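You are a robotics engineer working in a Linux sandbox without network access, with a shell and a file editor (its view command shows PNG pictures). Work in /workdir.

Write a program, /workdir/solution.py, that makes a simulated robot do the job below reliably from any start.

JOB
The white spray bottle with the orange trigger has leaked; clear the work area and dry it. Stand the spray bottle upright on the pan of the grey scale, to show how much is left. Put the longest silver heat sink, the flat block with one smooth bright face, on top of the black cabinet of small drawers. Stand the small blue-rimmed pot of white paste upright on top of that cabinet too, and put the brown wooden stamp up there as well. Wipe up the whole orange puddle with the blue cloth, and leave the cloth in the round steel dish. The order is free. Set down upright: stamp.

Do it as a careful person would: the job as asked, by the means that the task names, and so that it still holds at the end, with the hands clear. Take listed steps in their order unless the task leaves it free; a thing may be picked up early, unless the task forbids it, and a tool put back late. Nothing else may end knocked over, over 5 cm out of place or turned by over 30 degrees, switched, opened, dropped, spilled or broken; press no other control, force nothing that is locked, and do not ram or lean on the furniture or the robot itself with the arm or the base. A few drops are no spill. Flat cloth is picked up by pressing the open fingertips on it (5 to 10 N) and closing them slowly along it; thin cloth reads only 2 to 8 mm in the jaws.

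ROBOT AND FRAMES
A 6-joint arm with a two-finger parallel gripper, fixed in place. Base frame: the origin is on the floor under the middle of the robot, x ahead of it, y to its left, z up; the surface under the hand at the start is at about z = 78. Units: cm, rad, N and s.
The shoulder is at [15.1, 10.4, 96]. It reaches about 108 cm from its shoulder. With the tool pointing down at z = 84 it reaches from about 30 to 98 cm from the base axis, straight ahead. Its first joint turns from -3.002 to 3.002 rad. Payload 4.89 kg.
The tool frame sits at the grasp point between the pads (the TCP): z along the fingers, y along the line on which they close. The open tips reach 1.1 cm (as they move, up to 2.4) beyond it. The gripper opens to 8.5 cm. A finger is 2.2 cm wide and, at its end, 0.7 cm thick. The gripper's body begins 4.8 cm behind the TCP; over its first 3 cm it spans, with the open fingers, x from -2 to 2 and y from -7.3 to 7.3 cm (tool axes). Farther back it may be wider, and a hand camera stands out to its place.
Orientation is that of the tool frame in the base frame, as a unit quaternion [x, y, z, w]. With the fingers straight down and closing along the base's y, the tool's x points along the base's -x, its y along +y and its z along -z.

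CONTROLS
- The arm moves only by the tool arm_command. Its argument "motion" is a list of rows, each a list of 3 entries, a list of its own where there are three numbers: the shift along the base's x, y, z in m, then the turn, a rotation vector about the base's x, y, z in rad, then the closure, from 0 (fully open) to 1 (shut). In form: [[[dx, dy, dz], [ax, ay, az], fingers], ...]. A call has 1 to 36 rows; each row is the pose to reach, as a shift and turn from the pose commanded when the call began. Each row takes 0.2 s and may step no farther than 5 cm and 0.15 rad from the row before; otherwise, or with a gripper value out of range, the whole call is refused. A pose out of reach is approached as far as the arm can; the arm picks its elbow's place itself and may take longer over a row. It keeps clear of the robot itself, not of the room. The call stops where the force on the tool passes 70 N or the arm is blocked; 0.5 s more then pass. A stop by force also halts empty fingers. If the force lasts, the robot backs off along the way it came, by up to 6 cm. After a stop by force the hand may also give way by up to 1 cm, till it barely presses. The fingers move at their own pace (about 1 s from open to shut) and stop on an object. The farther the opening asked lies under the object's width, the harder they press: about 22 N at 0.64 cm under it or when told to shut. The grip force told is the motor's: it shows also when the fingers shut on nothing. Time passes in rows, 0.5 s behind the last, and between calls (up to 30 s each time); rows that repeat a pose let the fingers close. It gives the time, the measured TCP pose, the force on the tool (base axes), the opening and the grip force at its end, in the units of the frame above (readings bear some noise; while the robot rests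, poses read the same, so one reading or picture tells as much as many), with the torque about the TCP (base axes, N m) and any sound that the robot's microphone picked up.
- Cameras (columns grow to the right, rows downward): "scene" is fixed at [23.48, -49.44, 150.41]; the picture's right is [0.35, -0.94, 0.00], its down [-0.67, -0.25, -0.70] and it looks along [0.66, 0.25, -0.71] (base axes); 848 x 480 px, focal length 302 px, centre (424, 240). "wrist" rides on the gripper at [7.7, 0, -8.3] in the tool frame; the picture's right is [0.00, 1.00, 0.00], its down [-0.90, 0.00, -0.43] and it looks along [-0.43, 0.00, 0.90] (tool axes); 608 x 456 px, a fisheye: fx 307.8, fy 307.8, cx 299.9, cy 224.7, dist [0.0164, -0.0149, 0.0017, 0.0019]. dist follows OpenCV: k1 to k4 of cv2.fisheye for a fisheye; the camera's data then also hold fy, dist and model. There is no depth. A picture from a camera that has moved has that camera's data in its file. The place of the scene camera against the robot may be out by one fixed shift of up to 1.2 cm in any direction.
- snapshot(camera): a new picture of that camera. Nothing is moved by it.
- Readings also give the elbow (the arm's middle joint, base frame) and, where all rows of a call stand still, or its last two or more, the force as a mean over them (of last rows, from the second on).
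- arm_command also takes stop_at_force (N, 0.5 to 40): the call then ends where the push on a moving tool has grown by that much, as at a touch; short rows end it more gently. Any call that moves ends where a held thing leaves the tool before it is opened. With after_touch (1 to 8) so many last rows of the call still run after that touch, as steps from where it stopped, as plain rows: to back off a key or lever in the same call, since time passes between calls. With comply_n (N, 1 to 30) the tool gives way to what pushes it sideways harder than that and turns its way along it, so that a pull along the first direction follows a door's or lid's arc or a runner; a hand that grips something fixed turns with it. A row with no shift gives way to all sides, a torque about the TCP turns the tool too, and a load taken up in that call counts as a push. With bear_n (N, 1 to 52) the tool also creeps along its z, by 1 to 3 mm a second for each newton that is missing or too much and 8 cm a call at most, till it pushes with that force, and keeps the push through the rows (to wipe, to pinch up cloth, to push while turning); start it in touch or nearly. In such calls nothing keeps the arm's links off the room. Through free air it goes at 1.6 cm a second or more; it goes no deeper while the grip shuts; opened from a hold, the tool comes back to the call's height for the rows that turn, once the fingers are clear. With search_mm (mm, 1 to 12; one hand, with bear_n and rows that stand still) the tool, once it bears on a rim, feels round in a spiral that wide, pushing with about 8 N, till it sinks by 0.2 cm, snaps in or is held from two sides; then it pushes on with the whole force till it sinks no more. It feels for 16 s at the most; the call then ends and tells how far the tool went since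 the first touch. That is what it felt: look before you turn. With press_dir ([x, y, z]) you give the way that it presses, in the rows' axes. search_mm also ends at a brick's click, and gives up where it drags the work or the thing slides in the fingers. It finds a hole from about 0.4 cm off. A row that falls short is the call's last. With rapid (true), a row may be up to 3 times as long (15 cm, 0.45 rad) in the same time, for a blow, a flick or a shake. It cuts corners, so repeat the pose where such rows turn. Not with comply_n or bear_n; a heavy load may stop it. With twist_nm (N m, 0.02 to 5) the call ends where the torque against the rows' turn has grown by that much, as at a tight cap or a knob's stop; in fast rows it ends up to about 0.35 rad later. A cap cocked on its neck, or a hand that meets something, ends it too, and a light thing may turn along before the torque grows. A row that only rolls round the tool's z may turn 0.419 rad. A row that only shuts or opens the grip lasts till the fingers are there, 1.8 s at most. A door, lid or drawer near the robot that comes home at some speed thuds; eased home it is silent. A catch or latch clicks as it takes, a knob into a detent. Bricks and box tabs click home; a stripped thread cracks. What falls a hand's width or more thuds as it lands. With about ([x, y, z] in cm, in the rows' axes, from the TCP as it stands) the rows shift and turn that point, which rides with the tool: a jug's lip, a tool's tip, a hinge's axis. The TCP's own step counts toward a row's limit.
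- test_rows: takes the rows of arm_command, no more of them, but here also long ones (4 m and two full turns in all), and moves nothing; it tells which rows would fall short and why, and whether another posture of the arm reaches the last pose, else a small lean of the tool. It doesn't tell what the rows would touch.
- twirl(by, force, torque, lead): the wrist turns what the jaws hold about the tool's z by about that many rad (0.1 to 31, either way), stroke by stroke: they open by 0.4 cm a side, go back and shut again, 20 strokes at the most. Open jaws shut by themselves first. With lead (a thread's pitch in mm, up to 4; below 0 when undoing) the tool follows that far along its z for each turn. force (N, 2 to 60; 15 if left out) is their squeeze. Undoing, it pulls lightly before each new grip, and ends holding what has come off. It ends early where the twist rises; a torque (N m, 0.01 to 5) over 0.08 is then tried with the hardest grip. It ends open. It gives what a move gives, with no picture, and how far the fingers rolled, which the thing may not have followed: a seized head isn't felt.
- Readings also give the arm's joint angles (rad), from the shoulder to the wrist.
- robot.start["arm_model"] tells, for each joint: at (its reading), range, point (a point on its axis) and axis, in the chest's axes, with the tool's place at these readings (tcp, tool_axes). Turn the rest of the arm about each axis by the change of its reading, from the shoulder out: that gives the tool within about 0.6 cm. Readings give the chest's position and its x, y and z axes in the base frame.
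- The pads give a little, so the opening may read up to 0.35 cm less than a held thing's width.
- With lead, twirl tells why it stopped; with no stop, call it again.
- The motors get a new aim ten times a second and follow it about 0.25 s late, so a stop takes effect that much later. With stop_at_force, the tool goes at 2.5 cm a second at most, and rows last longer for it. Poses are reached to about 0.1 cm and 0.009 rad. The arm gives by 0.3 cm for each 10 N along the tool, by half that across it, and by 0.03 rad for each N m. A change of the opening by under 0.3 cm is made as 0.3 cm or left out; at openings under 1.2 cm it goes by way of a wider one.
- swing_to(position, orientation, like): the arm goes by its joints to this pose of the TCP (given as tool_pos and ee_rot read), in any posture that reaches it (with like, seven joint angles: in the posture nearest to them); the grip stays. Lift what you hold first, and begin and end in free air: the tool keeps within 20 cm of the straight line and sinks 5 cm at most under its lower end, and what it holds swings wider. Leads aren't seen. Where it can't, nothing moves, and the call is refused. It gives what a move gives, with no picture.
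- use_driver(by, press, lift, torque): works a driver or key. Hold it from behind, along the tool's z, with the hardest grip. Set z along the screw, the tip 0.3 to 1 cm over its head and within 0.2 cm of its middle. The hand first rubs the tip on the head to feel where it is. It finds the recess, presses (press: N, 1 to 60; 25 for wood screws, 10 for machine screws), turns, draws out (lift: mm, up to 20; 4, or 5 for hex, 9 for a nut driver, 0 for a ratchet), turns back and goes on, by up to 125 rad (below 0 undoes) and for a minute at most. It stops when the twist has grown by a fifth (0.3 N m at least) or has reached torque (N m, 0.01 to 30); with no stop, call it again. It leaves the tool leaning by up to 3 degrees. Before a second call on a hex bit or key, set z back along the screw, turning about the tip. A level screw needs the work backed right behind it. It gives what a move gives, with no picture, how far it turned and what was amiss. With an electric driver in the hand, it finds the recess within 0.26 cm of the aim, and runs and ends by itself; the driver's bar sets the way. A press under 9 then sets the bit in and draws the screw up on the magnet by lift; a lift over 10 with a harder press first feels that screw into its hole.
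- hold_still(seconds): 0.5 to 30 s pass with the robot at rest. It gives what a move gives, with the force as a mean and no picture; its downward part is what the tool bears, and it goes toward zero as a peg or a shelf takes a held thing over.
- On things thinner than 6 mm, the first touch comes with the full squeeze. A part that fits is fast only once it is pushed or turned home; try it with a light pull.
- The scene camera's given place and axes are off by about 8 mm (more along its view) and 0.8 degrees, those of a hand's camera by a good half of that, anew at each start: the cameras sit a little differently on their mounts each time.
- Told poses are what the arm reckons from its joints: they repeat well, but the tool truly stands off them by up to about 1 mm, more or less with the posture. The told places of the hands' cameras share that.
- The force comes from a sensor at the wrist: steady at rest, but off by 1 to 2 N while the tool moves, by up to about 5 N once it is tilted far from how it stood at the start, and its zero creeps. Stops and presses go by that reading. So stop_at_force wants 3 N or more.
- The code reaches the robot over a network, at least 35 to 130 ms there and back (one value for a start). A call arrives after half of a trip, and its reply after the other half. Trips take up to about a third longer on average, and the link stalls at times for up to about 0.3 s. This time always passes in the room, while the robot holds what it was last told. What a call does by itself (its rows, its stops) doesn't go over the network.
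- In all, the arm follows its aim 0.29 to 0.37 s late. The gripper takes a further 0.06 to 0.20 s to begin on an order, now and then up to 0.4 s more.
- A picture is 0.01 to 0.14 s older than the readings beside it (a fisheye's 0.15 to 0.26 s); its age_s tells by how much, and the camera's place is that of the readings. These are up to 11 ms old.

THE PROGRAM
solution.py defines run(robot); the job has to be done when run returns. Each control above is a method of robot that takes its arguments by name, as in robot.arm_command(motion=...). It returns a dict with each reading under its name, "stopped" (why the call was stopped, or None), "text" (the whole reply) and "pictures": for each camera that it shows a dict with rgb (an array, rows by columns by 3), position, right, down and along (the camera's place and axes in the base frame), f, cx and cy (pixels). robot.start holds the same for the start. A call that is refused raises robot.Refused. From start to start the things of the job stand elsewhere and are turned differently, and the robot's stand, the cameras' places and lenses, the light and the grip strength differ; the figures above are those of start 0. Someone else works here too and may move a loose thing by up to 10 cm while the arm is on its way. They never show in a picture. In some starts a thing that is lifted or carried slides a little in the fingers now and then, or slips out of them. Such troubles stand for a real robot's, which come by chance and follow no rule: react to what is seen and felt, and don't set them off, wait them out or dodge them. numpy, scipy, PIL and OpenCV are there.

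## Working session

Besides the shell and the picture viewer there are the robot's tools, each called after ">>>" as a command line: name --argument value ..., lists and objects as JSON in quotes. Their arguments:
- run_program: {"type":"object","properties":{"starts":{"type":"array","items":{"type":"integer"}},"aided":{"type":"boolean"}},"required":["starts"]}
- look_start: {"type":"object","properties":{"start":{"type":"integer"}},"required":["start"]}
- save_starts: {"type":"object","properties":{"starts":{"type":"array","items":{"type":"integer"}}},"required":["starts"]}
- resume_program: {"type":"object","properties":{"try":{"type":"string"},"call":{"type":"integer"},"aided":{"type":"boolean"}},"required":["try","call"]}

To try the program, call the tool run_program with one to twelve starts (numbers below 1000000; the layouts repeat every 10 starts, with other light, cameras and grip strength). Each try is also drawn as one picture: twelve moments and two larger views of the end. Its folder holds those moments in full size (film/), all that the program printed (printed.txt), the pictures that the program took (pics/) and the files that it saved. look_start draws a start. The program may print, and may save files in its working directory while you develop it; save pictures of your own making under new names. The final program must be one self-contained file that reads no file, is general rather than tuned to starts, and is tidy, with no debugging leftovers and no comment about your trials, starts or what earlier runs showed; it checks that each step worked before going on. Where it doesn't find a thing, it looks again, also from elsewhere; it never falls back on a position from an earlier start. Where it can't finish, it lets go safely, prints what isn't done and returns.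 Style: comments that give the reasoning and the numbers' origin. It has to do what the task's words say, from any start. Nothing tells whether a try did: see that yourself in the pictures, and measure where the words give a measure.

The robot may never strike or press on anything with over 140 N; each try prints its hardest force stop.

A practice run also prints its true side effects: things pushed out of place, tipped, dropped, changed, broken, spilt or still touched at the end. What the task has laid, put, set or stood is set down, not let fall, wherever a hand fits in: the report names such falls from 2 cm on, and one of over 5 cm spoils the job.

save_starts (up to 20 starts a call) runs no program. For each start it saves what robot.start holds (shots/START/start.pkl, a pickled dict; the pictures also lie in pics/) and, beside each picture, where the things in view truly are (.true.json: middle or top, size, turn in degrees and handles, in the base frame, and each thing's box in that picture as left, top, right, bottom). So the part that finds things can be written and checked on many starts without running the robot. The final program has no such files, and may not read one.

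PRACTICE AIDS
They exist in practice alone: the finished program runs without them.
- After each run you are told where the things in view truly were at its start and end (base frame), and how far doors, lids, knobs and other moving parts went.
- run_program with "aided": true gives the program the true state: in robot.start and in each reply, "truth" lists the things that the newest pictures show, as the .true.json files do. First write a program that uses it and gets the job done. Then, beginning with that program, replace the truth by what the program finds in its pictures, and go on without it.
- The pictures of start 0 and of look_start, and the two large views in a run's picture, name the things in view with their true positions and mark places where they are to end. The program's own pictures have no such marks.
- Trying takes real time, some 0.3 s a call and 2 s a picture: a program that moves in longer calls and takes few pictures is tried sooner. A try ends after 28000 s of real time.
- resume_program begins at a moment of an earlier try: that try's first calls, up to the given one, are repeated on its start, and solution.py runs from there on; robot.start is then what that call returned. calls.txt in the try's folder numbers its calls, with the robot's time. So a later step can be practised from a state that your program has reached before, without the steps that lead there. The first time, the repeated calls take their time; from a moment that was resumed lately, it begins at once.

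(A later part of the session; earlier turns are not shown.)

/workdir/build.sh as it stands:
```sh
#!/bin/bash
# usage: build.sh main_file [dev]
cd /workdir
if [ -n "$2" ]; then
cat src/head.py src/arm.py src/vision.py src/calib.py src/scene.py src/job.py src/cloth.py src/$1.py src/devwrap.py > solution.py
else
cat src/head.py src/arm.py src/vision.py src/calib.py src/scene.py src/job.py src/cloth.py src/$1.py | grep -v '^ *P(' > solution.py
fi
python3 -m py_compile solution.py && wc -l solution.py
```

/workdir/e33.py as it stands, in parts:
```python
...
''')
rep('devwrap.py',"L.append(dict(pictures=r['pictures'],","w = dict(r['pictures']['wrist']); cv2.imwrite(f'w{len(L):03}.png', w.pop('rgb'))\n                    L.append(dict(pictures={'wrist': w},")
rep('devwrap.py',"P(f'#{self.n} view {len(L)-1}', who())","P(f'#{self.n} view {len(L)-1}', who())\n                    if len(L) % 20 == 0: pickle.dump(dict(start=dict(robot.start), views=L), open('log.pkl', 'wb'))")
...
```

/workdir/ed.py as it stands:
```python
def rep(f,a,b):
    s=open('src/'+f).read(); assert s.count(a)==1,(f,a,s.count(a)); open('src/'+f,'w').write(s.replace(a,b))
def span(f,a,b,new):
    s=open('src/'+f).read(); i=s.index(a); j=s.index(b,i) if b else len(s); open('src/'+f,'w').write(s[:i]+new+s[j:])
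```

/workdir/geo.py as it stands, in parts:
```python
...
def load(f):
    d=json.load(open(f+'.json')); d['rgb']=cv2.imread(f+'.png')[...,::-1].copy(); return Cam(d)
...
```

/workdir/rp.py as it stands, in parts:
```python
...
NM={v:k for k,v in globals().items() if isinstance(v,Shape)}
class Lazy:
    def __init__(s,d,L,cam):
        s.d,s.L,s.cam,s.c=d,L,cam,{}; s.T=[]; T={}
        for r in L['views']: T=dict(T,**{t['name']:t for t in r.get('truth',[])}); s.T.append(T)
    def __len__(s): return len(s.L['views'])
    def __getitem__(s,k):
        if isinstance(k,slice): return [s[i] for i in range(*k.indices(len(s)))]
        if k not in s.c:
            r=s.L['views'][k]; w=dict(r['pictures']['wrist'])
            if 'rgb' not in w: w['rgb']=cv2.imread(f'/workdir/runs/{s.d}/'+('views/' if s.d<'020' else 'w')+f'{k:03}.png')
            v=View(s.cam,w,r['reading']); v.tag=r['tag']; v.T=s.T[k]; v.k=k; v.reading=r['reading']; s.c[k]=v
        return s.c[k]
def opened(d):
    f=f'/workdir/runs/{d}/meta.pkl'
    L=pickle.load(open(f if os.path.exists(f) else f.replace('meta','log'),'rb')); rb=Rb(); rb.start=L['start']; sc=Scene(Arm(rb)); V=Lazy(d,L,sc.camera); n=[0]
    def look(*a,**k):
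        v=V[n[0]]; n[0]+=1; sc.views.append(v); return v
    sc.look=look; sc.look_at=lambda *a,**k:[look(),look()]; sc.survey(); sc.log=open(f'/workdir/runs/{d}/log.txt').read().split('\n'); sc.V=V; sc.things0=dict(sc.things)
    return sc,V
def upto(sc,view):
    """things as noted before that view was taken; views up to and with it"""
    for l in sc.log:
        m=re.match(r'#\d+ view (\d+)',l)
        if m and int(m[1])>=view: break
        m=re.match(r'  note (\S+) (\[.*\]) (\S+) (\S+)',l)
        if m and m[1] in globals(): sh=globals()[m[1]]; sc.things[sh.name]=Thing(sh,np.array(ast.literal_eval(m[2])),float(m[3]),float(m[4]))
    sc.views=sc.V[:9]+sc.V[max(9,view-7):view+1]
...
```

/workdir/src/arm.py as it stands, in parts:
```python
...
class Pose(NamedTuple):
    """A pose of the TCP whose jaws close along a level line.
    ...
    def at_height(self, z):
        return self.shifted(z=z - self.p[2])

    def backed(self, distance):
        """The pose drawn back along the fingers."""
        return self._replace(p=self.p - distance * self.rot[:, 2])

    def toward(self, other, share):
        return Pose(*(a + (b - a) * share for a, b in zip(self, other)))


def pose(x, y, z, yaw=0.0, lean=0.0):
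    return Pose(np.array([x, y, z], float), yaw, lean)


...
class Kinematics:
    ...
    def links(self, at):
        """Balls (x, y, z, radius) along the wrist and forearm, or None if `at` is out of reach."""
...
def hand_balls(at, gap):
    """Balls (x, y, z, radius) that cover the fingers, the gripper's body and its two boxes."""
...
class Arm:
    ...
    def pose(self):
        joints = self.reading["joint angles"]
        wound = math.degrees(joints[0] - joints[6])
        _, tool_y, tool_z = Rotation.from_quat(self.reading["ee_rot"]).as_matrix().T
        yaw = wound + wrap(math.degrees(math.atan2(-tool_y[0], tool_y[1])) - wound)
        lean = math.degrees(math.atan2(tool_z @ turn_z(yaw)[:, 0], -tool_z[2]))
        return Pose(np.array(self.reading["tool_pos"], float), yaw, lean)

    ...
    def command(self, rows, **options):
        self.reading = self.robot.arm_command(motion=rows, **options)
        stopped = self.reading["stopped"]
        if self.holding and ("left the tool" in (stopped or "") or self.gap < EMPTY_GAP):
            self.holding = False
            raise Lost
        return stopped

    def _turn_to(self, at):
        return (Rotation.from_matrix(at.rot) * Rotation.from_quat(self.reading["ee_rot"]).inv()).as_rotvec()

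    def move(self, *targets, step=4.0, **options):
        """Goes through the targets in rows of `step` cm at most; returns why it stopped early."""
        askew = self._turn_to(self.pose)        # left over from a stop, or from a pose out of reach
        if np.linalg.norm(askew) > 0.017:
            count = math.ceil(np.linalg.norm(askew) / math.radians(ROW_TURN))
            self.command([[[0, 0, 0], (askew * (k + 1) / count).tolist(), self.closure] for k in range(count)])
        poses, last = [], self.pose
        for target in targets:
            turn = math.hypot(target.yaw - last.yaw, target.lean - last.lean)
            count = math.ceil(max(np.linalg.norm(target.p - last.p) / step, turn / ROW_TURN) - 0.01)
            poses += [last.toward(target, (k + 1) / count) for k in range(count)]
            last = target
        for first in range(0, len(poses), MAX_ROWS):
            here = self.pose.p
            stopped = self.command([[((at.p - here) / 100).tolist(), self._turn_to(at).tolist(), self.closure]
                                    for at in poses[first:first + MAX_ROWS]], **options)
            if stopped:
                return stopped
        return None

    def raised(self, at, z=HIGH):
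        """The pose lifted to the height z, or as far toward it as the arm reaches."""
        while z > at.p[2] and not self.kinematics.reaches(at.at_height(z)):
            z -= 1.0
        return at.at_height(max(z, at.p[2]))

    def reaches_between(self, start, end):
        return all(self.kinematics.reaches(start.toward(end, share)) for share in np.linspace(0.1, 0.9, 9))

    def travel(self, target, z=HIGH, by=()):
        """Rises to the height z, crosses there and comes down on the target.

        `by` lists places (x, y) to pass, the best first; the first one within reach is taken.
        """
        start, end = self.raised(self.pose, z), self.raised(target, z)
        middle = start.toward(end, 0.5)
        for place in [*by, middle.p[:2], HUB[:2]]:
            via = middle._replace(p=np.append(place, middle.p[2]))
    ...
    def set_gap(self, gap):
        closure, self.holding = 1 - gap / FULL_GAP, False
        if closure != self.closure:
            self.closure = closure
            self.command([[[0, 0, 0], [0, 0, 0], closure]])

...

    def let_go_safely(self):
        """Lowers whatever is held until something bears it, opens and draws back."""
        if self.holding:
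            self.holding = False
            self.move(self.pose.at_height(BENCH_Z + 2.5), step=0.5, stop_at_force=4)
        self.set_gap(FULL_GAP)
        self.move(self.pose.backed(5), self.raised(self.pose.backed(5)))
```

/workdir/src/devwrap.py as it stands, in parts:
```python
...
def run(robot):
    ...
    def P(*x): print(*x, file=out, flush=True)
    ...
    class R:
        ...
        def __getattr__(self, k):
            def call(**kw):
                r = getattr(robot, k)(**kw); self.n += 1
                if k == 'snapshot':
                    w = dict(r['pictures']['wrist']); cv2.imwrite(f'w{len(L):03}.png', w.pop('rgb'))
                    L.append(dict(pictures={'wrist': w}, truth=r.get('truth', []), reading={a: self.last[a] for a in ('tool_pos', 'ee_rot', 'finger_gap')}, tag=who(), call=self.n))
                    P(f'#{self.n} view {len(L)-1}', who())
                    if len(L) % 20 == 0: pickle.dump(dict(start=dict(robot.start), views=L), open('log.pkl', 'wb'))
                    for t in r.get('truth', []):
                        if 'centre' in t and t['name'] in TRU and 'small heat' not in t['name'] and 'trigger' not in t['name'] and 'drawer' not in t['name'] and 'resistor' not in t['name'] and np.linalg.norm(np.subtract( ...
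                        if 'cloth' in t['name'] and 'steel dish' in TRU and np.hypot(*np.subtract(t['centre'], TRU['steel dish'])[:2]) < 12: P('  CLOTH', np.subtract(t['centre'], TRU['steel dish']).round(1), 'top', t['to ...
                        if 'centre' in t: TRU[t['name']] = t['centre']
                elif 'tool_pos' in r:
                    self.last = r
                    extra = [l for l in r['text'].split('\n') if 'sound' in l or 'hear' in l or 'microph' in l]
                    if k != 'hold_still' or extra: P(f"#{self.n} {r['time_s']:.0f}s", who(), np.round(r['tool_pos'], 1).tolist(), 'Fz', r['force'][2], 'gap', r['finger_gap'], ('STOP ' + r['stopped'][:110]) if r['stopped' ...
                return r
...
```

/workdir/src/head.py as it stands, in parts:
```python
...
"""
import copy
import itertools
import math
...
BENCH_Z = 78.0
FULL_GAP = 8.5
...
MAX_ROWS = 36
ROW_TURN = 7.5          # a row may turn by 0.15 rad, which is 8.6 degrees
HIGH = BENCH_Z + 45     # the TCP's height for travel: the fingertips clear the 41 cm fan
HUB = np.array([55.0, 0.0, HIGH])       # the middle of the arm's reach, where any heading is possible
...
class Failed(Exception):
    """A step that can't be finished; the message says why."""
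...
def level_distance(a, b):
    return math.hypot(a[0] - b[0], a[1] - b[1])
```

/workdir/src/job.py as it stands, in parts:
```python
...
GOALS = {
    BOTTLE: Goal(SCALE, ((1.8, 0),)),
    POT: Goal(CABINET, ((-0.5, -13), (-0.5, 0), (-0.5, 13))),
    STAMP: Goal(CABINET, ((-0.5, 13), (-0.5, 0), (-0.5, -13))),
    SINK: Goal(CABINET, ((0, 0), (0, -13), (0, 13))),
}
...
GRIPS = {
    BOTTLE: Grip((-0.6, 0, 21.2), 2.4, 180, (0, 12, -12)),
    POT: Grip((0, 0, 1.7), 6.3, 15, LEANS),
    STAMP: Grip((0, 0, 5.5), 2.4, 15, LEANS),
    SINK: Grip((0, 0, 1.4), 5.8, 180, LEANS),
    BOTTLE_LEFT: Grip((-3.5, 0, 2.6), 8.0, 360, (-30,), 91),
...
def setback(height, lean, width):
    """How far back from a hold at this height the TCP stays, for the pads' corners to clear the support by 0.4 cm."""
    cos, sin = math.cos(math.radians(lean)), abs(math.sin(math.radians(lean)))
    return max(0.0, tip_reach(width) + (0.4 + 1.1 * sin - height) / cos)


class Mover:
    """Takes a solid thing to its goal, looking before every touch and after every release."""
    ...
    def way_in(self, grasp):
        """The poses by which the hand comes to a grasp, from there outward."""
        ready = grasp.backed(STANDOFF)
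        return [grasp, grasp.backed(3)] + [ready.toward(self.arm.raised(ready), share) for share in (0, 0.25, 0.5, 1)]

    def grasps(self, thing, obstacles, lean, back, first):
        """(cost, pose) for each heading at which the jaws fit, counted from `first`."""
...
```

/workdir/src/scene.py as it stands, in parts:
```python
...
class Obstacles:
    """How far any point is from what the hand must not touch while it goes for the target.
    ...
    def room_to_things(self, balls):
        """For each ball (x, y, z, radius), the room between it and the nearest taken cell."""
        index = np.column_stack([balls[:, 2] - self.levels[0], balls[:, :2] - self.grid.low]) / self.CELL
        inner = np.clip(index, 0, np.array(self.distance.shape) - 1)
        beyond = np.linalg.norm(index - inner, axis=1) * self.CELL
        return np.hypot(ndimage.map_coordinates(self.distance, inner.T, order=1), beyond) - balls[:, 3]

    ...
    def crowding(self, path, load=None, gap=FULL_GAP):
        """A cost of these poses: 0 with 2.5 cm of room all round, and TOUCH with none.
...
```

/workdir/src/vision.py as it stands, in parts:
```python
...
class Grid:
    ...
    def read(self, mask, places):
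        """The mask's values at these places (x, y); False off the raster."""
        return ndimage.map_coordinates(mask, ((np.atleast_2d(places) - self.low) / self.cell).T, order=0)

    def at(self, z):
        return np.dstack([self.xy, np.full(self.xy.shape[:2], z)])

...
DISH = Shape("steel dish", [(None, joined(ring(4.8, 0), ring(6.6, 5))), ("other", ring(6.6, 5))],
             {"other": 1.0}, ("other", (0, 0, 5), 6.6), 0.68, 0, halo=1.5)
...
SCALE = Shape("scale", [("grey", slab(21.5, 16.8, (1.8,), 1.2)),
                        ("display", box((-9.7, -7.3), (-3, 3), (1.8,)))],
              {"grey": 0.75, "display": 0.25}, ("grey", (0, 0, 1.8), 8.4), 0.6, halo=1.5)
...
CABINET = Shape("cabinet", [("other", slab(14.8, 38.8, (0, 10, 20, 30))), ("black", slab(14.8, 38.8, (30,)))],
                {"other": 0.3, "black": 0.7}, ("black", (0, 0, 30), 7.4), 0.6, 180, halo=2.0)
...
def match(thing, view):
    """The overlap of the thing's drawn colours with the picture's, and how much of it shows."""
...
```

```bash
cd /workdir && head -30 runs/022_start49/printed.txt | cut -c1-400; python3 - <<'E'
import pickle
s=pickle.load(open('shots/0/start.pkl','rb'))
print(s['arm_model'])
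E
```

```text
time_s: 158.8
tool_pos: [44.99, -13.58, 88.94]
ee_rot: [0.61, 0.609, -0.359, 0.359]
force: [-1.3, -1.4, -0.4]
mean force: [-1.03, -1.27, -2.0]
ft_torque: [-0.21, 0.09, -0.1]
finger_gap: 8.53
grasp_force: 0.0
joint angles: [-0.152, 0.382, 0.0, 2.45, 3.093, 2.615, 1.271]
elbow: [21.8, -1.71, 135.41]
joints allow a turn about the tool's z of: [1.745, -2.793]
chest position: [-0.01, 0.01, 96.0]
chest axes: [[1.0, 0.0, 0.0001], [0.0, 1.0, 0.0], [-0.0001, 0.0, 1.0]]
Pose(p=array([ 44.99, -13.58,  88.94]), yaw=-90.0697917352153, lean=60.99677957247306) [-0.152, 0.382, 0.0, 2.45, 3.093, 2.615, 1.271]
backed [True, True, True, True, True, True] would fall short: row 1, 2, 3, 4, 5 (row 1: the arm would meet the robot's body; short by 1.1 cm and 0.0 rad; another posture of the arm reaches the last pose)
up [True, True, True, True, True, True] would fall short: row 2, 3, 4, 5 (row 2: the arm would meet the robot's body; short by 1.3 cm and 0.0 rad; no clear posture reaches the last pose from here; it does with the tool turned by [0.0, 0.122, -0.227] rad about the base axes)
back lvl [True, True, True, True, True, True] would fall short: row 1, 2, 3, 4, 5 (row 1: the arm would meet the robot's body; short by 1.0 cm and 0.0 rad; another posture of the arm reaches the last pose)
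lean [True, True, True, True, True, True] every row is in reach
None
time_s: 159.9
tool_pos: [45.0, -13.01, 89.25]
ee_rot: [0.611, 0.608, -0.359, 0.358]
force: [-0.7, -1.8, -2.1]
ft_torque: [-0.34, 0.02, -0.14]
finger_gap: 8.53
grasp_force: 0.0
joint angles: [-0.136, 0.363, 0.0, 2.447, 3.044, 2.618, 1.302]
elbow: [21.01, -1.4, 135.69]
out of reach, approached as far as the arm can: row 1 (row 1: the arm would meet the robot's body; short by 1.1 cm and 0.0 rad)
joints allow a turn about the tool's z of: [1.745, -0.175]
{'at': [-0.72152, -0.35203, 0.0, 1.44793, 1.09554, 1.57062, -0.72152], 'range': [[-2.96706, 2.96706], [-1.65806, 1.95477], [0.0, 0.0], [0.03491, 2.86234], [-1.15192, 4.76475], [-2.96706, 2.96706], [-3.05433, 3.05433]], 'point': [[6.0, 0.0, 0.0], [15.12, 10.36, 0.0], [15.12, 10.36, 0.0], [-4.54, 10.21, 39.89], [21.63, -12.82, 57.82], [30.02, -3.29, 57.82], [37.53, -9.89, 47.81]], 'axis': [[0.0, 0.0, 1.0], [0.6605, 0.7508, 0.0], [0.0, 0.0, 0.0], [0.6605, 0.7508, 0.0], [-0.6605, -0.7508, 0.0], [-0.7508, 0.6605, 0.0004], [-0.0001, 0.0004, -1.0]], 'slides': [False, False, False, False, False, False, False], 'tcp': [37.53, -9.88, 33.61], 'tool_axes': [[-1.0, 0.0, 0.0001], [0.0, 1.0, 0.0004], [-0.0001, 0.0004, -1.0]]}
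```

View /workdir/runs/022_start49/film.png

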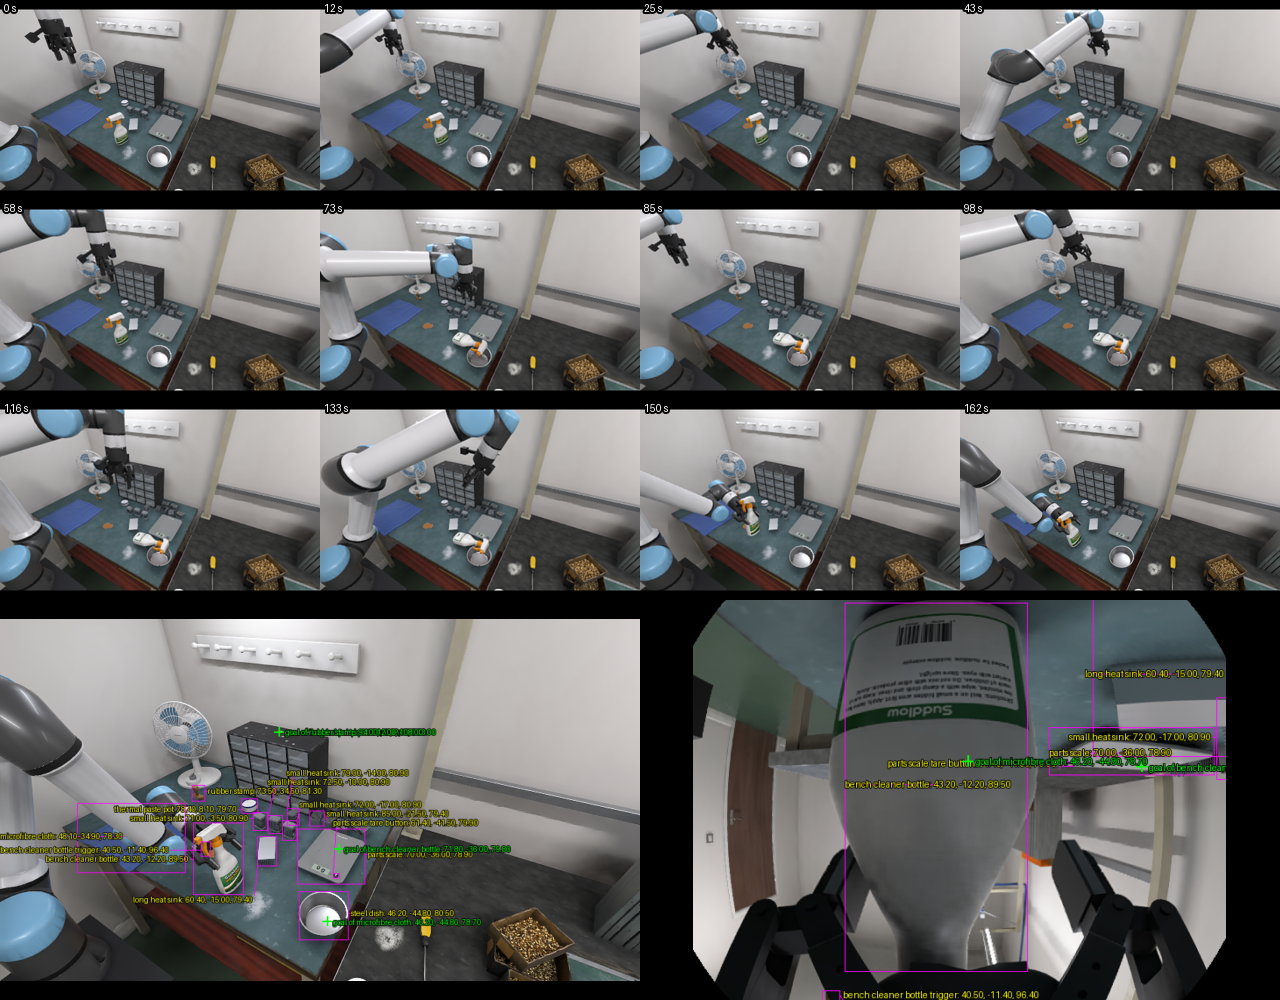

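```bash
cd /workdir && cp -r src v/src_021 && python3 - <<'E'
from ed import *
span('arm.py','    def _turn_to(self, at):','    def reaches_between','''    def _turn_to(self, at):
        return (Rotation.from_matrix(at.rot) * Rotation.from_quat(self.reading["ee_rot"]).inv()).as_rotvec()

    def _poses_through(self, targets, step, turn):
        """The way through the targets, in steps of `step` cm and `turn` degrees at most."""
        poses, last = [], self.pose
        for target in targets:
            angle = math.hypot(target.yaw - last.yaw, target.lean - last.lean)
            count = math.ceil(max(np.linalg.norm(target.p - last.p) / step, angle / turn) - 0.01)
            poses += [last.toward(target, (k + 1) / count) for k in range(count)]
            last = target
        return poses

    def _rows(self, poses):
        here = self.pose.p
        return [[((at.p - here) / 100).tolist(), self._turn_to(at).tolist(), self.closure] for at in poses]

    def can_pass(self, *targets):
        """Whether the robot's own test finds the way through the targets within reach and clear of its body."""
        rows = self._rows(self._poses_through(targets, 100, 45)[:MAX_ROWS])
        return "fall short" not in self.robot.test_rows(motion=rows)["text"]

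    def move(self, *targets, step=4.0, **options):
        """Goes through the targets in rows of `step` cm at most; returns why it stopped early."""
        askew = self._turn_to(self.pose)        # left over from a stop, or from a pose out of reach
        if np.linalg.norm(askew) > 0.017:
            count = math.ceil(np.linalg.norm(askew) / math.radians(ROW_TURN))
            self.command([[[0, 0, 0], (askew * (k + 1) / count).tolist(), self.closure] for k in range(count)])
        poses = self._poses_through(targets, step, ROW_TURN)
        for first in range(0, len(poses), MAX_ROWS):
            stopped = self.command(self._rows(poses[first:first + MAX_ROWS]), **options)
            if stopped:
                return stopped
            if "out of reach" in self.reading["text"]:
                raise Failed("the arm has fallen short of a pose")
        return None

    def raised(self, at, z=HIGH):
        """The pose lifted to the height z; where the arm doesn't reach that, drawn in toward the hub."""
        top = at.at_height(max(z, at.p[2]))
        hub = Pose(np.append(HUB[:2], top.p[2]), at.yaw, 0.0)
        return next(filter(self.kinematics.reaches, (top.toward(hub, k / 20) for k in range(20))), hub)

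''')
span('arm.py','    def let_go_safely',None,'''    def let_go_safely(self):
        """Lowers whatever is held until something bears it, opens and draws back."""
        if self.holding:
            self.holding = False
            with contextlib.suppress(Failed):
                self.move(self.pose.at_height(BENCH_Z + 2.5), step=0.5, stop_at_force=4)
        self.set_gap(FULL_GAP)
        # Folded up against itself, the arm only gets out by bringing the hand upright on the way.
        back = self.pose.backed(5)
        for out in (back, back._replace(lean=back.lean / 2)):
            with contextlib.suppress(Failed):
                return self.move(out, self.raised(out), step=2)


''')
rep('head.py','import copy\n','import contextlib\nimport copy\n')
rep('devwrap.py',"('STOP ' + r['stopped'][:110]) if r['stopped'] else '', extra or '')","('STOP ' + r['stopped'][:110]) if r['stopped'] else '', extra or '', [l for l in r['text'].split('\\n') if 'out of reach' in l] or '')")
rep('devwrap.py',"                elif 'tool_pos' in r:","                elif k == 'test_rows': P(f'#{self.n} test', r['text'][:160])\n                elif 'tool_pos' in r:")
E
sed -n 1,60p t28.py; sed -n 1,40p t27.py; cat t24.py
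```

```text
# dry run of bring_up's planning on recorded fallen states
from rp import *
class Stop(Exception): pass
for d,k,sh in (('019_start0',54,STAMP),('019_start0',60,STAMP),('019_start3',112,STAMP),('019_start5',15,BOTTLE),('019_start7',15,BOTTLE),('019_start7',67,STAMP),('019_start7',47,POT),('019_start4',67,SINK),('019_start8',169,SINK),('019_start8',15,BOTTLE),('019_start7',87,SINK)):
    sc,V=opened(d); upto(sc,k); t=sc.seek(sh,V[k:k+2]); m=Mover(sc,sh); t0=time.time()
    import builtins; ch=cheapest
    def spy(o):
        o=list(o); c,(g,dn,cy)=min(o,key=lambda x:x[0],default=(math.inf,(None,)*3)); print(d[-6:],k,show(t),'cost',round(c,1),g and (g.p.round(),round(g.yaw),g.lean,'->',dn.p.round(),dn.yaw,dn.lean),f'{time.time()-t0:.1f}s'); raise Stop
    Mover.bring_up.__globals__['cheapest']=spy
    try: m.bring_up(t,Obstacles(sc,t))
    except Stop: pass
    Mover.bring_up.__globals__['cheapest']=ch
# planner check on ordinary runs: chosen grasps, their room and cost
from rp import *
import glob
for d in sys.argv[1:]:
    sc,V=opened(d); out=[]
    for sh in GOALS:
        th=sc.things[sh.name]; m=Mover(sc,sh); ob=Obstacles(sc,th); g=GRIPS[sh]
        opts=[(c+abs(l-g.leans[0])/10,gr) for l in g.leans for c,gr in m.grasps(th,ob,l,setback(g.hold[2],l,g.width),th.yaw)]
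        c,gr=min(opts,key=lambda o:o[0]); b=np.vstack([sc.arm.kinematics.links(a) for a in m.way_in(gr)]+[hand_balls(a,g.opening) for a in m.way_in(gr)])
        out.append(f"{sh.name[-4:]} {th.score:.2f} c{c:.1f} n{sum(o[0]<math.inf for o in opts)} F{ob.room_to_furniture(b).min():.1f} T{ob.room_to_things(b).min():.1f} up{ob.crowding(m.way_in(gr)[2:]):.1f}")
        del sc.things[sh.name]
    print(d[-2:],' | '.join(out))
from rp import *
import glob,sys
def ok(t,c):
    tilt=c['tilt']; sh=t.shape
    up=tilt<20
    if level_distance(t.p,c['centre'])>3: return 'WRONG'
    if up!=(sh in GOALS): return 'FORM'
    if sh.name==SINK.name and not up and sh is not (SINK_UPSIDE_DOWN if tilt>160 else SINK_ON_END if c['centre'][2]>82.5 else SINK_ON_SIDE): return 'FORM'
    if sh.name==STAMP.name and not up and sh is not (STAMP_ON_EDGE if tilt>98 else STAMP_FLAT): return 'form'
    return 'ok'
for d in sys.argv[1:]:
    sc,V=opened(d); done=set()
    for k in sorted(set(after(sc,'DROP')+after(sc,'left the tool')+after(sc,'set_down<bring_up'))):
        if k+1>=len(V) or not V[k].tag.startswith('look_at'): continue
        name=None
        for l in sc.log:
            m=re.match(r'#\d+ view (\d+)',l)
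            if m and int(m[1])>=k: break
            if l.startswith('  confirm') and 'scale' not in l: name=' '.join(l.split()[1:-1]).replace(' 0.','#').split('#')[0]
        sh={s.name:s for s in GOALS}[name]; upto(sc,k); sc.things[name]=sc.things[name]._replace(p=np.append(V[k].place[:2]+(17,10),78))
        c=V[k+1].T[TN[name]]; t0=time.time(); t=sc.seek(sh,V[k:k+2]); r=ok(t,c) if t else 'NONE'
        if r!='ok' or c['tilt']>20: print(d[4:],k,r,name,c['centre'],c['tilt'],'->',show(t) if t else '',f'{time.time()-t0:.0f}s')
```

```bash
cd /workdir && grep -n -v "view\|travel<look\|travel<find" runs/021_start46/log.txt | cut -c1-200 | awk '/DROP stamp/{f=1} f' | head -90
```

```text
318:  DROP stamp [71.4, 34.0, 108.5]
319:#328 525s travel<deliver [71.4, 34.0, 116.5] Fz -0.8 gap 3.96  ['heard: thud']
320:#329 526s set_gap [71.4, 34.0, 116.5] Fz -1.3 gap 8.51  
323:  TRUE rubber stamp [73.5, 34.5, 81.3] -> [86.6, 34.2, 79.3] yaw 74.0 tilt 91 
340:  note STAMP_FLAT [86.5, 33.7, 78.0] 162 0.66
345:  note STAMP_FLAT [86.6, 33.8, 78.0] 164 0.68
350:  note STAMP_FLAT [86.7, 33.8, 78.0] 164 0.68
351:#369 584s travel<pick<bring_up [76.6, 36.7, 123.0] Fz -1.1 gap 8.51  
353:  confirm stamp 0.0 REJECTED
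358:  note STAMP_FLAT [86.8, 33.8, 78.0] 164 0.67
363:  note STAMP_FLAT [86.6, 33.9, 78.0] 164 0.67
364:#384 603s travel<pick<bring_up [76.5, 36.7, 123.0] Fz -0.8 gap 8.51  
366:  confirm stamp 0.0 REJECTED
371:  note STAMP_FLAT [86.6, 33.8, 78.0] 164 0.66
376:  note STAMP_FLAT [86.6, 33.8, 78.0] 164 0.67
377:#399 622s travel<pick<bring_up [76.6, 36.6, 123.0] Fz -1.4 gap 8.51  
379:  confirm stamp 0.0 REJECTED
384:  note STAMP_FLAT [86.6, 33.8, 78.0] 163 0.67
389:  note STAMP_FLAT [86.6, 33.8, 78.0] 163 0.67
390:#414 641s travel<pick<bring_up [82.0, 33.8, 108.9] Fz 1.4 gap 8.51 STOP stopped in row 20: the force on the tool passed its limit at 110 N (the readings are from after the stop); the 
391:  FAILED stamp the arm was stopped in row 20: the force on the tool passed its limit at 110 N (the readings are from after the stop); the commanded pose is now the measured one
392:#415 642s let_go_safely [82.2, 33.8, 109.6] Fz 13.3 gap 8.51  
393:#416 643s let_go_safely [82.1, 33.8, 109.7] Fz 5.6 gap 8.51  
399:  note SINK [61.0, -4.4, 78.0] -86 0.99
400:#424 658s travel<pick<deliver [61.3, -8.2, 123.0] Fz -0.8 gap 8.51  
402:  confirm heat sink 0.97 
403:  note SINK [61.0, -4.1, 78.0] -86 0.97
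404:#427 662s pick<deliver [61.3, -7.9, 89.0] Fz -0.7 gap 8.51  
406:  confirm heat sink 0.97 
407:  note SINK [61.1, -4.4, 78.0] -86 0.97
408:#430 667s pick<deliver [61.1, -5.0, 80.6] Fz 0.3 gap 8.51  
409:#431 670s grip<pick<deliver [61.1, -5.0, 80.7] Fz 3.4 gap 5.81  
410:#432 671s pick<deliver [61.2, -6.8, 85.8] Fz -3.7 gap 5.81  
411:  DROP heat sink [61.2, -6.8, 117.7]
412:#433 673s travel<deliver [61.2, -6.8, 101.2] Fz -0.7 gap 1.91 STOP stopped in row 4: the held thing left the tool; the commanded pose is now the measured one 
413:#434 675s set_gap [61.2, -6.8, 101.2] Fz -0.9 gap 8.51  
416:  TRUE long heat sink [61.3, -4.3, 79.4] -> [62.7, -6.9, 79.4] yaw -92.0 tilt 0 
423:  TRUE desk fan vanes [83.7, 46.4, 104.5] -> [84.7, 46.1, 104.5] yaw None tilt None 
434:  note SINK [62.5, -7.0, 78.0] -92 0.98
439:  note SINK [62.4, -7.0, 78.0] 89 0.99
440:#468 728s travel<pick<deliver [62.4, -10.8, 123.0] Fz -0.9 gap 8.51  
442:  confirm heat sink 0.98 
443:  note SINK [62.4, -6.7, 78.0] 88 0.98
444:#471 731s pick<deliver [62.3, -10.5, 89.0] Fz -0.4 gap 8.51  
446:  confirm heat sink 0.97 
447:  note SINK [62.5, -7.0, 78.0] 88 0.97
448:#474 737s pick<deliver [62.6, -7.5, 80.6] Fz -0.5 gap 8.51  
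449:#475 739s grip<pick<deliver [62.6, -7.5, 80.6] Fz -0.3 gap 5.81  
450:#476 741s pick<deliver [62.5, -9.4, 85.8] Fz -4.0 gap 5.81  
451:  DROP heat sink [62.7, -1.6, 117.7]
452:#477 744s travel<deliver [62.9, 3.7, 117.6] Fz -1.4 gap 7.37  ['heard: thud']
453:#478 745s set_gap [62.9, 3.6, 117.6] Fz -0.9 gap 8.51  
456:  TRUE long heat sink [62.7, -6.9, 79.4] -> [65.2, -2.4, 79.4] yaw -126.0 tilt 180 
473:  note SINK_UPSIDE_DOWN [65.0, -2.4, 78.0] 55 0.9
478:  note SINK_UPSIDE_DOWN [64.8, -2.5, 78.0] 55 0.89
483:  note SINK_UPSIDE_DOWN [64.8, -2.5, 78.0] 54 0.89
484:#518 812s travel<pick<bring_up [60.8, -8.0, 123.1] Fz -1.6 gap 8.51  
486:  confirm heat sink 0.89 
487:  note SINK_UPSIDE_DOWN [65.1, -2.2, 78.0] 54 0.89
488:#521 816s pick<bring_up [61.0, -7.6, 87.4] Fz -1.1 gap 8.51  
490:  confirm heat sink 0.93 
491:  note SINK_UPSIDE_DOWN [65.2, -2.4, 78.0] 54 0.93
492:#524 821s pick<bring_up [64.6, -3.2, 80.6] Fz -0.6 gap 8.51  
493:#525 823s grip<pick<bring_up [64.6, -3.2, 80.6] Fz -1.2 gap 5.81  
494:#526 825s pick<bring_up [62.7, -5.8, 85.0] Fz -4.7 gap 5.81  
495:#527 829s travel<bring_up [63.0, 3.0, 91.6] Fz -3.6 gap 5.81  
496:#528 832s set_down<bring_up [63.0, 3.0, 87.1] Fz -3.6 gap 5.81  
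497:#529 837s set_down<bring_up [63.0, 3.0, 84.5] Fz -3.7 gap 5.81 STOP stopped in row 25: the force on the tool changed by as much as was asked; the commanded pose now lies on the r 
498:#530 839s set_gap<set_down<bring_up [63.0, 3.0, 84.5] Fz -1.0 gap 8.51  
499:#531 840s set_down<bring_up [62.9, 9.9, 90.3] Fz -1.9 gap 8.51  
502:  TRUE long heat sink [65.2, -2.4, 79.4] -> [63.1, 1.6, 83.5] yaw 180.0 tilt 90 
505:  note SINK_ON_END [62.8, 1.6, 78.0] -91 0.89
510:  note SINK_ON_END [62.8, 1.6, 78.0] -90 0.87
511:#544 866s travel<pick<bring_up [62.8, -3.5, 123.0] Fz -1.2 gap 8.51  
513:  confirm heat sink 0.97 
514:  note SINK_ON_END [62.9, 1.6, 78.0] -88 0.97
515:#547 870s pick<bring_up [63.0, -3.5, 94.7] Fz -1.1 gap 8.51  
517:  confirm heat sink 0.83 
518:  note SINK_ON_END [63.0, 1.1, 78.0] -90 0.83
519:#550 875s pick<bring_up [63.0, 0.2, 86.9] Fz -0.5 gap 8.51  
520:#551 877s grip<pick<bring_up [63.0, 0.2, 86.8] Fz -0.8 gap 5.81  
521:#552 879s pick<bring_up [63.0, -2.1, 91.8] Fz -3.9 gap 5.81  
522:#553 883s travel<bring_up [63.0, 5.3, 87.2] Fz -4.2 gap 5.81  
523:#554 886s set_down<bring_up [63.0, 5.3, 82.9] Fz -4.2 gap 5.81  
524:#555 890s set_down<bring_up [63.0, 5.3, 80.8] Fz -2.0 gap 5.81 STOP stopped in row 20: the force on the tool changed by as much as was asked; the commanded pose now lies on the r 
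525:#556 892s set_gap<set_down<bring_up [63.0, 5.3, 80.8] Fz -1.5 gap 8.51  
526:#557 894s set_down<bring_up [63.0, 13.3, 85.1] Fz -2.5 gap 8.51  
529:  TRUE long heat sink [63.1, 1.6, 83.5] -> [63.0, 2.0, 79.4] yaw 90.0 tilt 0 
532:  note SINK [62.8, 1.9, 78.0] -90 0.99
533:#564 908s travel<pick<deliver [62.8, 5.8, 123.1] Fz -0.7 gap 8.51  
```

```bash
cd /workdir && python3 - <<'E'
from ed import *
rep('job.py','for share in (0, 0.25, 0.5, 1)]','for share in np.linspace(0, 1, 5)]')
s=open('t27.py').read().replace('''up{ob.crowding(m.way_in(gr)[2:]):.1f}")''','''L{ob.room_to_things(np.vstack([sc.arm.kinematics.links(a) for a in m.way_in(gr)])).min():.1f} up{ob.crowding(m.way_in(gr)[2:]):.1f} in{level_distance(m.way_in(gr)[-1].p,m.way_in(gr)[2].p):.0f}")''')
open('t27.py','w').write(s)
E
cat dev.py | head -30; ./build.sh main dev; ls runs | tr '\n' ' '; df -h . | tail -1; time python3 t27.py $(ls runs | grep '^017_')
```

```text
import time,sys,os,pickle
exec(''.join(open('/workdir/src/'+f+'.py').read() for f in ('head','arm','vision','calib','scene','job','cloth') if os.path.exists('/workdir/src/'+f+'.py')))
from mont import mont
np.set_printoptions(precision=2,suppress=True,linewidth=200)
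TN={'spray bottle':'bench cleaner bottle','heat sink':'long heat sink','paste pot':'thermal paste pot','stamp':'rubber stamp','steel dish':'steel dish','scale':'parts scale pan','cabinet':'small parts cabinet top'}
class Rb: pass
def load(d,survey=True):
    """-> scene (surveyed, replayed from the log), all views"""
    L=pickle.load(open(f'/workdir/runs/{d}/log.pkl','rb')); rb=Rb(); rb.start=L['start']; sc=Scene(Arm(rb)); T={}; V=[]
    for r in L['views']:
        T=dict(T,**{t['name']:t for t in r.get('truth',[])})
        v=View(sc.camera,r['pictures']['wrist'],r['reading']); v.tag=r['tag']; v.T=T; v.reading=r['reading']; v.call=r['call']; V.append(v)
    if survey:
        it=iter(V)
        def look(at=None,*a,**k):
            v=next(it); sc.views.append(v); return v
        sc.look=look; sc.survey()
    return sc,V
def truth(shape,T):
    t=T[TN[shape.name]]; y=t['yaw']
    if shape is SCALE: return Thing(shape,np.array(t['top'])-[1.8,0,1.8],0)
    if shape is CABINET: return Thing(shape,np.array(t['top'])-[0,0,30],0)
    p=np.array(t['centre']); p[2]=t['foot_top_z'][0]
    if shape is BOTTLE: p=p+turn_z(y)@[1,0,0]
    if shape is STAMP: y+=90
    return Thing(shape,p,y)
def err(f,t):
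    per=f.shape.period; e=(f.yaw-t.yaw+per/2)%per-per/2 if per else 0
    return f"{f.shape.name[-4:]} {f.score:.2f}({f.p[0]-t.p[0]:.1f},{f.p[1]-t.p[1]:.1f},{e:.0f})".replace('0.','.')
def draw(v,things=()):
1566 solution.py
002_start0 003_start0 004_start0 005_start0 006_start0 007_start0 008_start1 008_start10 008_start2 008_start3 008_start4 008_start5 008_start6 008_start7 008_start8 008_start9 009_start11 009_start13 010_start12 010_start14 010_start15 010_start16 010_start17 010_start18 010_start19 010_start20 010_start21 010_start22 010_start23 010_start24 011_start15 012_start15 012_start19 013_start12 013_start17 013_start20 013_start25 013_start26 013_start29 014_start0 014_start1 014_start10 014_start13 014_start3 014_start4 014_start6 014_start8 015_start0 015_start6 016_start0 017_start30 017_start31 017_start32 017_start33 017_start34 017_start35 017_start36 017_start37 017_start38 017_start39 018_start0 018_start1 018_start10 018_start12 018_start13 018_start16 018_start2 018_start3 018_start5 018_start6 018_start7 018_start9 019_start0 019_start1 019_start2 019_start3 019_start4 019_start5 019_start6 019_start7 019_start8 019_start9 020_start100 020_start101 020_start102 020_start103 020_start104 020_start105 020_start106 020_start107 020_start108 020_start109 021_start40 021_start41 021_start42 021_start43 021_start44 021_start45 021_start46 021_start47 021_start48 021_start49 022_start49 /dev/vda        252G  6.5G   75G   8% /
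30 ttle 0.80 c0.2 n6 F21.9 T16.6 L34.5 up0.0 in0 |  pot 0.73 c0.0 n57 F4.0 T5.3 L6.2 up0.0 in0 | tamp 0.80 c0.3 n46 F6.1 T2.0 L5.4 up0.3 in0 | sink 0.97 c7.0 n5 F4.1 T-0.7 L6.4 up0.0 in0
31 ttle 0.78 c0.3 n6 F21.9 T16.4 L38.2 up0.0 in0 |  pot 0.66 c0.7 n12 F1.5 T0.9 L7.0 up0.0 in0 | tamp 0.81 c0.2 n52 F6.1 T2.3 L6.3 up0.2 in0 | sink 0.97 c0.7 n6 F4.1 T4.0 L4.7 up0.0 in0
32 ttle 0.79 c0.2 n6 F21.9 T14.1 L35.4 up0.0 in0 |  pot 0.80 c0.0 n50 F4.0 T3.9 L8.4 up0.0 in0 | tamp 0.86 c0.1 n59 F6.1 T2.1 L5.7 up0.2 in0 | sink 0.96 c11.0 n5 F3.8 T-1.3 L-1.3 up0.2 in0
33 ttle 0.74 c0.2 n6 F21.9 T14.0 L35.8 up0.0 in0 |  pot 0.70 c0.5 n9 F1.4 T1.0 L7.1 up0.0 in0 | tamp 0.82 c0.1 n54 F6.1 T2.4 L6.4 up0.1 in0 | sink 0.95 c0.4 n6 F4.1 T9.1 L12.4 up0.0 in0
34 ttle 0.81 c0.4 n6 F21.9 T15.2 L36.1 up0.0 in0 |  pot 0.78 c0.0 n39 F4.0 T6.6 L12.4 up0.0 in0 | tamp 0.81 c0.1 n52 F6.1 T2.5 L6.9 up0.0 in0 | sink 0.93 c0.8 n6 F4.1 T1.3 L15.5 up0.0 in0
35 ttle 0.75 c0.0 n6 F21.9 T14.7 L36.5 up0.0 in0 |  pot 0.79 c0.2 n55 F4.0 T3.0 L13.7 up0.0 in0 | tamp 0.81 c0.2 n53 F6.1 T2.8 L6.3 up0.0 in0 | sink 0.99 c2.1 n6 F3.8 T1.5 L1.5 up0.0 in0
36 ttle 0.80 c0.4 n6 F21.9 T15.6 L36.3 up0.0 in0 |  pot 0.76 c0.0 n25 F3.8 T3.2 L4.5 up0.0 in0 | tamp 0.80 c0.3 n52 F6.1 T2.4 L6.9 up0.0 in0 | sink 0.98 c1.5 n6 F4.0 T1.1 L1.2 up0.0 in0
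37 ttle 0.75 c0.3 n6 F21.9 T14.7 L36.5 up0.0 in0 |  pot 0.79 c0.1 n49 F4.0 T11.2 L11.2 up0.0 in0 | tamp 0.84 c0.1 n58 F6.1 T2.3 L6.4 up0.0 in0 | sink 0.97 c22.7 n5 F3.8 T-4.4 L-4.4 up8.7 in0
38 ttle 0.76 c0.3 n3 F21.9 T14.7 L36.6 up0.0 in0 |  pot 0.80 c0.5 n27 F3.3 T1.1 L9.3 up0.0 in0 | tamp 0.81 c0.4 n51 F6.1 T1.6 L4.6 up1.3 in0 | sink 0.93 c4.9 n6 F4.1 T0.0 L0.5 up0.0 in0
39 ttle 0.79 c0.1 n6 F21.9 T14.9 L36.8 up0.0 in0 |  pot 0.77 c0.0 n33 F4.0 T3.5 L11.2 up0.0 in0 | tamp 0.82 c0.2 n50 F6.1 T2.3 L6.4 up0.2 in0 | sink 0.98 c0.6 n6 F4.1 T1.2 L8.9 up0.0 in0
real	1m17.303s
user	1m19.060s
sys	0m1.364s
```

```bash
cd /workdir && cat > t29.py <<'E'
# planner check at the moments of planning in ordinary runs
from rp import *
for d in sys.argv[1:]:
    sc,V=opened(d); out=[]; tags=[r['tag'] for r in V.L['views']]
    for k,t in enumerate(tags):
        if not (t.startswith('pick') and tags[k-1].startswith(('look_at','find'))): continue
        name=None; seen=False
        for l in sc.log:
            m=re.match(r'#\d+ view (\d+)',l)
            if m and int(m[1])==k: seen=True
            if seen and l.startswith('  confirm'): name=re.match(r'  confirm (.*?) \d',l)[1]; break
        upto(sc,k); sc.views=sc.V[:9]+sc.V[max(9,k-6):k]
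        th=sc.things[name]; sh=th.shape
        if sh not in GOALS: continue
        m=Mover(sc,sh); ob=Obstacles(sc,th); g=GRIPS[sh]
        opts=[(c+abs(l-g.leans[0])/10,gr) for l in g.leans for c,gr in m.grasps(th,ob,l,setback(g.hold[2],l,g.width),th.yaw)]
        c,gr=min(opts,key=lambda o:o[0]); w=m.way_in(gr); L=np.vstack([sc.arm.kinematics.links(a) for a in w]); H=np.vstack([hand_balls(a,g.opening) for a in w])
        out.append(f"{sh.name[-4:]} c{c:.1f} n{sum(o[0]<math.inf for o in opts)} H{ob.room_to_things(H).min():.1f} L{ob.room_to_things(L).min():.1f} y{gr.yaw:.0f}")
    print(d[-2:],' | '.join(out))
E
time python3 t29.py $(ls runs | grep '^017_')
```

```text
Traceback (most recent call last):
  File "/workdir/t29.py", line 13, in <module>
    th=sc.things[name]; sh=th.shape
       ~~~~~~~~~^^^^^^
KeyError: None

real	0m6.158s
user	0m6.454s
sys	0m0.134s
```

```bash
cd /workdir && grep -v "travel<look" runs/017_start37/log.txt | sed -n 18,60p | cut -c1-160
```

```text
#27 view 8 survey
  note cabinet [83.7, 1.8, 78.0] 0 0.87  
  note scale [59.8, -36.0, 78.0] -1 0.86  
  note steel dish [33.9, -41.8, 78.0] 0 0.84  
  note spray bottle [31.7, -18.8, 78.0] 58 0.75  
  note heat sink [43.6, -22.1, 78.0] -12 0.97  
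  note paste pot [39.1, 14.4, 78.0] 0 0.79  
  note stamp [63.5, 34.4, 78.0] 0 0.84  
#30 view 9 look_at<find<survey
#33 view 10 look_at<find<survey
  note cabinet [83.8, 2.0, 78.0] 0 0.88  
#36 view 11 look_at<find
#39 view 12 look_at<find
  note spray bottle [31.9, -18.9, 78.0] 57 0.81  
#40 61s travel<pick<deliver [31.6, -19.4, 123.1] Fz 0.3 gap 8.52  
#42 view 13 pick<deliver
  note spray bottle [31.7, -18.7, 78.0] 58 0.86  
#43 64s travel<pick<deliver [31.3, -19.2, 108.2] Fz 0.4 gap 8.52  
#45 view 14 pick<deliver
  note spray bottle [31.7, -18.6, 78.0] 58 0.89  
#46 69s pick<deliver [31.4, -19.0, 99.1] Fz 0.3 gap 8.52  
#47 71s grip<pick<deliver [31.5, -19.1, 99.1] Fz 0.6 gap 2.4  
#48 73s pick<deliver [31.4, -19.0, 104.8] Fz -5.5 gap 2.4  
#49 78s travel<deliver [61.1, -36.1, 108.0] Fz -4.8 gap 2.4  
#51 view 15 deliver
  TRUE bench cleaner bottle [31.1, -19.6, 89.2] -> [60.5, -36.1, 97.8] yaw 0.0 tilt 0 
  note scale [59.9, -36.0, 78.0] 0 0.91  
#52 80s deliver [61.1, -36.1, 108.0] Fz -4.9 gap 2.4  
#53 82s set_down<deliver [61.1, -35.9, 103.5] Fz -4.9 gap 2.4  
#54 88s set_down<deliver [61.1, -36.0, 101.2] Fz -4.8 gap 2.4 STOP stopped in row 23: the force on the tool changed by as much as was asked; the commanded pose 
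#55 89s set_gap<set_down<deliver [61.1, -36.0, 101.2] Fz 0.0 gap 8.52  
#56 91s set_down<deliver [61.2, -36.0, 110.3] Fz -0.3 gap 8.52  
#58 view 16 deliver
  TRUE bench cleaner bottle [60.5, -36.1, 97.8] -> [60.6, -36.0, 91.0] yaw 0.0 tilt 0 
  note spray bottle [61.8, -35.9, 79.8] 0 0.86  
#61 view 17 look_at<find
#64 view 18 look_at<find
  note paste pot [38.9, 14.4, 78.0] 0 0.8  
#65 104s travel<pick<deliver [35.3, 15.3, 123.0] Fz 0.1 gap 8.52  
#67 view 19 pick<deliver
  note paste pot [39.1, 14.4, 78.0] 0 0.86  
#68 108s travel<pick<deliver [35.5, 15.4, 88.9] Fz -0.3 gap 8.52  
#70 view 20 pick<deliver
```

```bash
cd /workdir && python3 - <<'E'
s=open('rp.py').read()
s=s.replace(r'''        m=re.match(r'  note (\S+) (\[.*\]) (\S+) (\S+)',l)
        if m and m[1] in globals(): sh=globals()[m[1]];''',r'''        m=re.match(r'  note (.+?) (\[.*?\]) (\S+) (\S+)',l)
        if m and m[1] in BYN: sh=BYN[m[1]];''').replace('class Lazy:','BYN={**{k:v for v,k in NM.items()},**{s.name:s for s in (*GOALS,CABINET,SCALE,DISH)}}\nclass Lazy:')
open('rp.py','w').write(s)
s=open('t29.py').read()
s=s.replace('''if seen and l.startswith('  confirm'): name=re.match(r'  confirm (.*?) \\d',l)[1]; break''','''if seen and l.startswith('  note'): name=BYN[re.match(r'  note (.*?) \\[',l)[1]].name; break''')
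open('t29.py','w').write(s)
E
time python3 t29.py $(ls runs | grep '^017_')
```

```text
30 ttle c0.2 n6 H16.5 L34.3 y47 |  pot c0.0 n57 H5.3 L14.7 y0 | tamp c0.2 n44 H2.6 L6.0 y45 | sink c0.0 n5 H6.4 L13.8 y-4
31 ttle c0.3 n6 H16.2 L38.1 y-63 | ttle c0.3 n6 H16.2 L38.1 y-63 |  pot c0.7 n12 H0.9 L7.0 y0 | tamp c0.1 n49 H2.9 L8.8 y16 | sink c0.2 n6 H6.7 L17.5 y-49
32 ttle c0.2 n6 H14.4 L35.9 y-47 |  pot c0.0 n50 H4.0 L13.8 y0 |  pot c1.7 n40 H0.7 L5.8 y60 | tamp c0.0 n61 H2.4 L5.6 y1 | sink c0.1 n5 H5.3 L14.5 y-17
33 ttle c0.2 n6 H14.2 L35.9 y37 |  pot c0.6 n9 H1.0 L7.0 y0 | tamp c0.1 n54 H3.0 L7.3 y13 | sink c0.4 n6 H15.1 L21.7 y-78 | sink c0.4 n6 H10.4 L19.5 y-77
34 ttle c0.4 n6 H15.3 L36.1 y78 |  pot c0.0 n39 H6.6 L12.7 y0 | tamp c0.1 n52 H2.3 L6.7 y7 | sink c0.4 n6 H4.4 L16.6 y83
35 ttle c0.0 n6 H14.7 L36.6 y-3 |  pot c0.2 n55 H3.0 L13.7 y45 | tamp c0.1 n53 H2.3 L6.3 y1 | sink c0.4 n6 H3.1 L7.8 y85
36 ttle c0.4 n6 H15.8 L36.4 y74 |  pot c0.0 n25 H3.1 L9.2 y0 | tamp c0.1 n50 H2.4 L6.7 y15 | sink c1.5 n6 H1.1 L16.3 y-85
37 ttle c0.3 n6 H16.4 L38.1 y57 |  pot c0.1 n49 H23.7 L18.7 y-15 | tamp c0.1 n58 H2.3 L6.2 y0 | sink c0.2 n5 H2.1 L14.6 y-12 | sink c0.1 n5 H2.9 L15.5 y-15 | sink c0.1 n5 H3.3 L15.5 y-15 | sink c0.1 n4 H2.4 L16.3 y-17
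38 ttle c0.3 n3 H16.2 L36.7 y-60 | ttle c0.3 n3 H16.1 L36.7 y-60 |  pot c0.4 n27 H1.4 L9.5 y-15 | tamp c0.2 n51 H2.5 L6.5 y31 | sink c3.5 n6 H0.1 L10.4 y-7
39 ttle c0.1 n6 H15.0 L36.8 y-22 |  pot c0.0 n33 H3.5 L11.2 y0 | tamp c0.1 n51 H2.7 L6.7 y14 | sink c0.2 n6 H5.0 L14.9 y34
real	1m20.762s
user	1m21.987s
sys	0m2.120s
```

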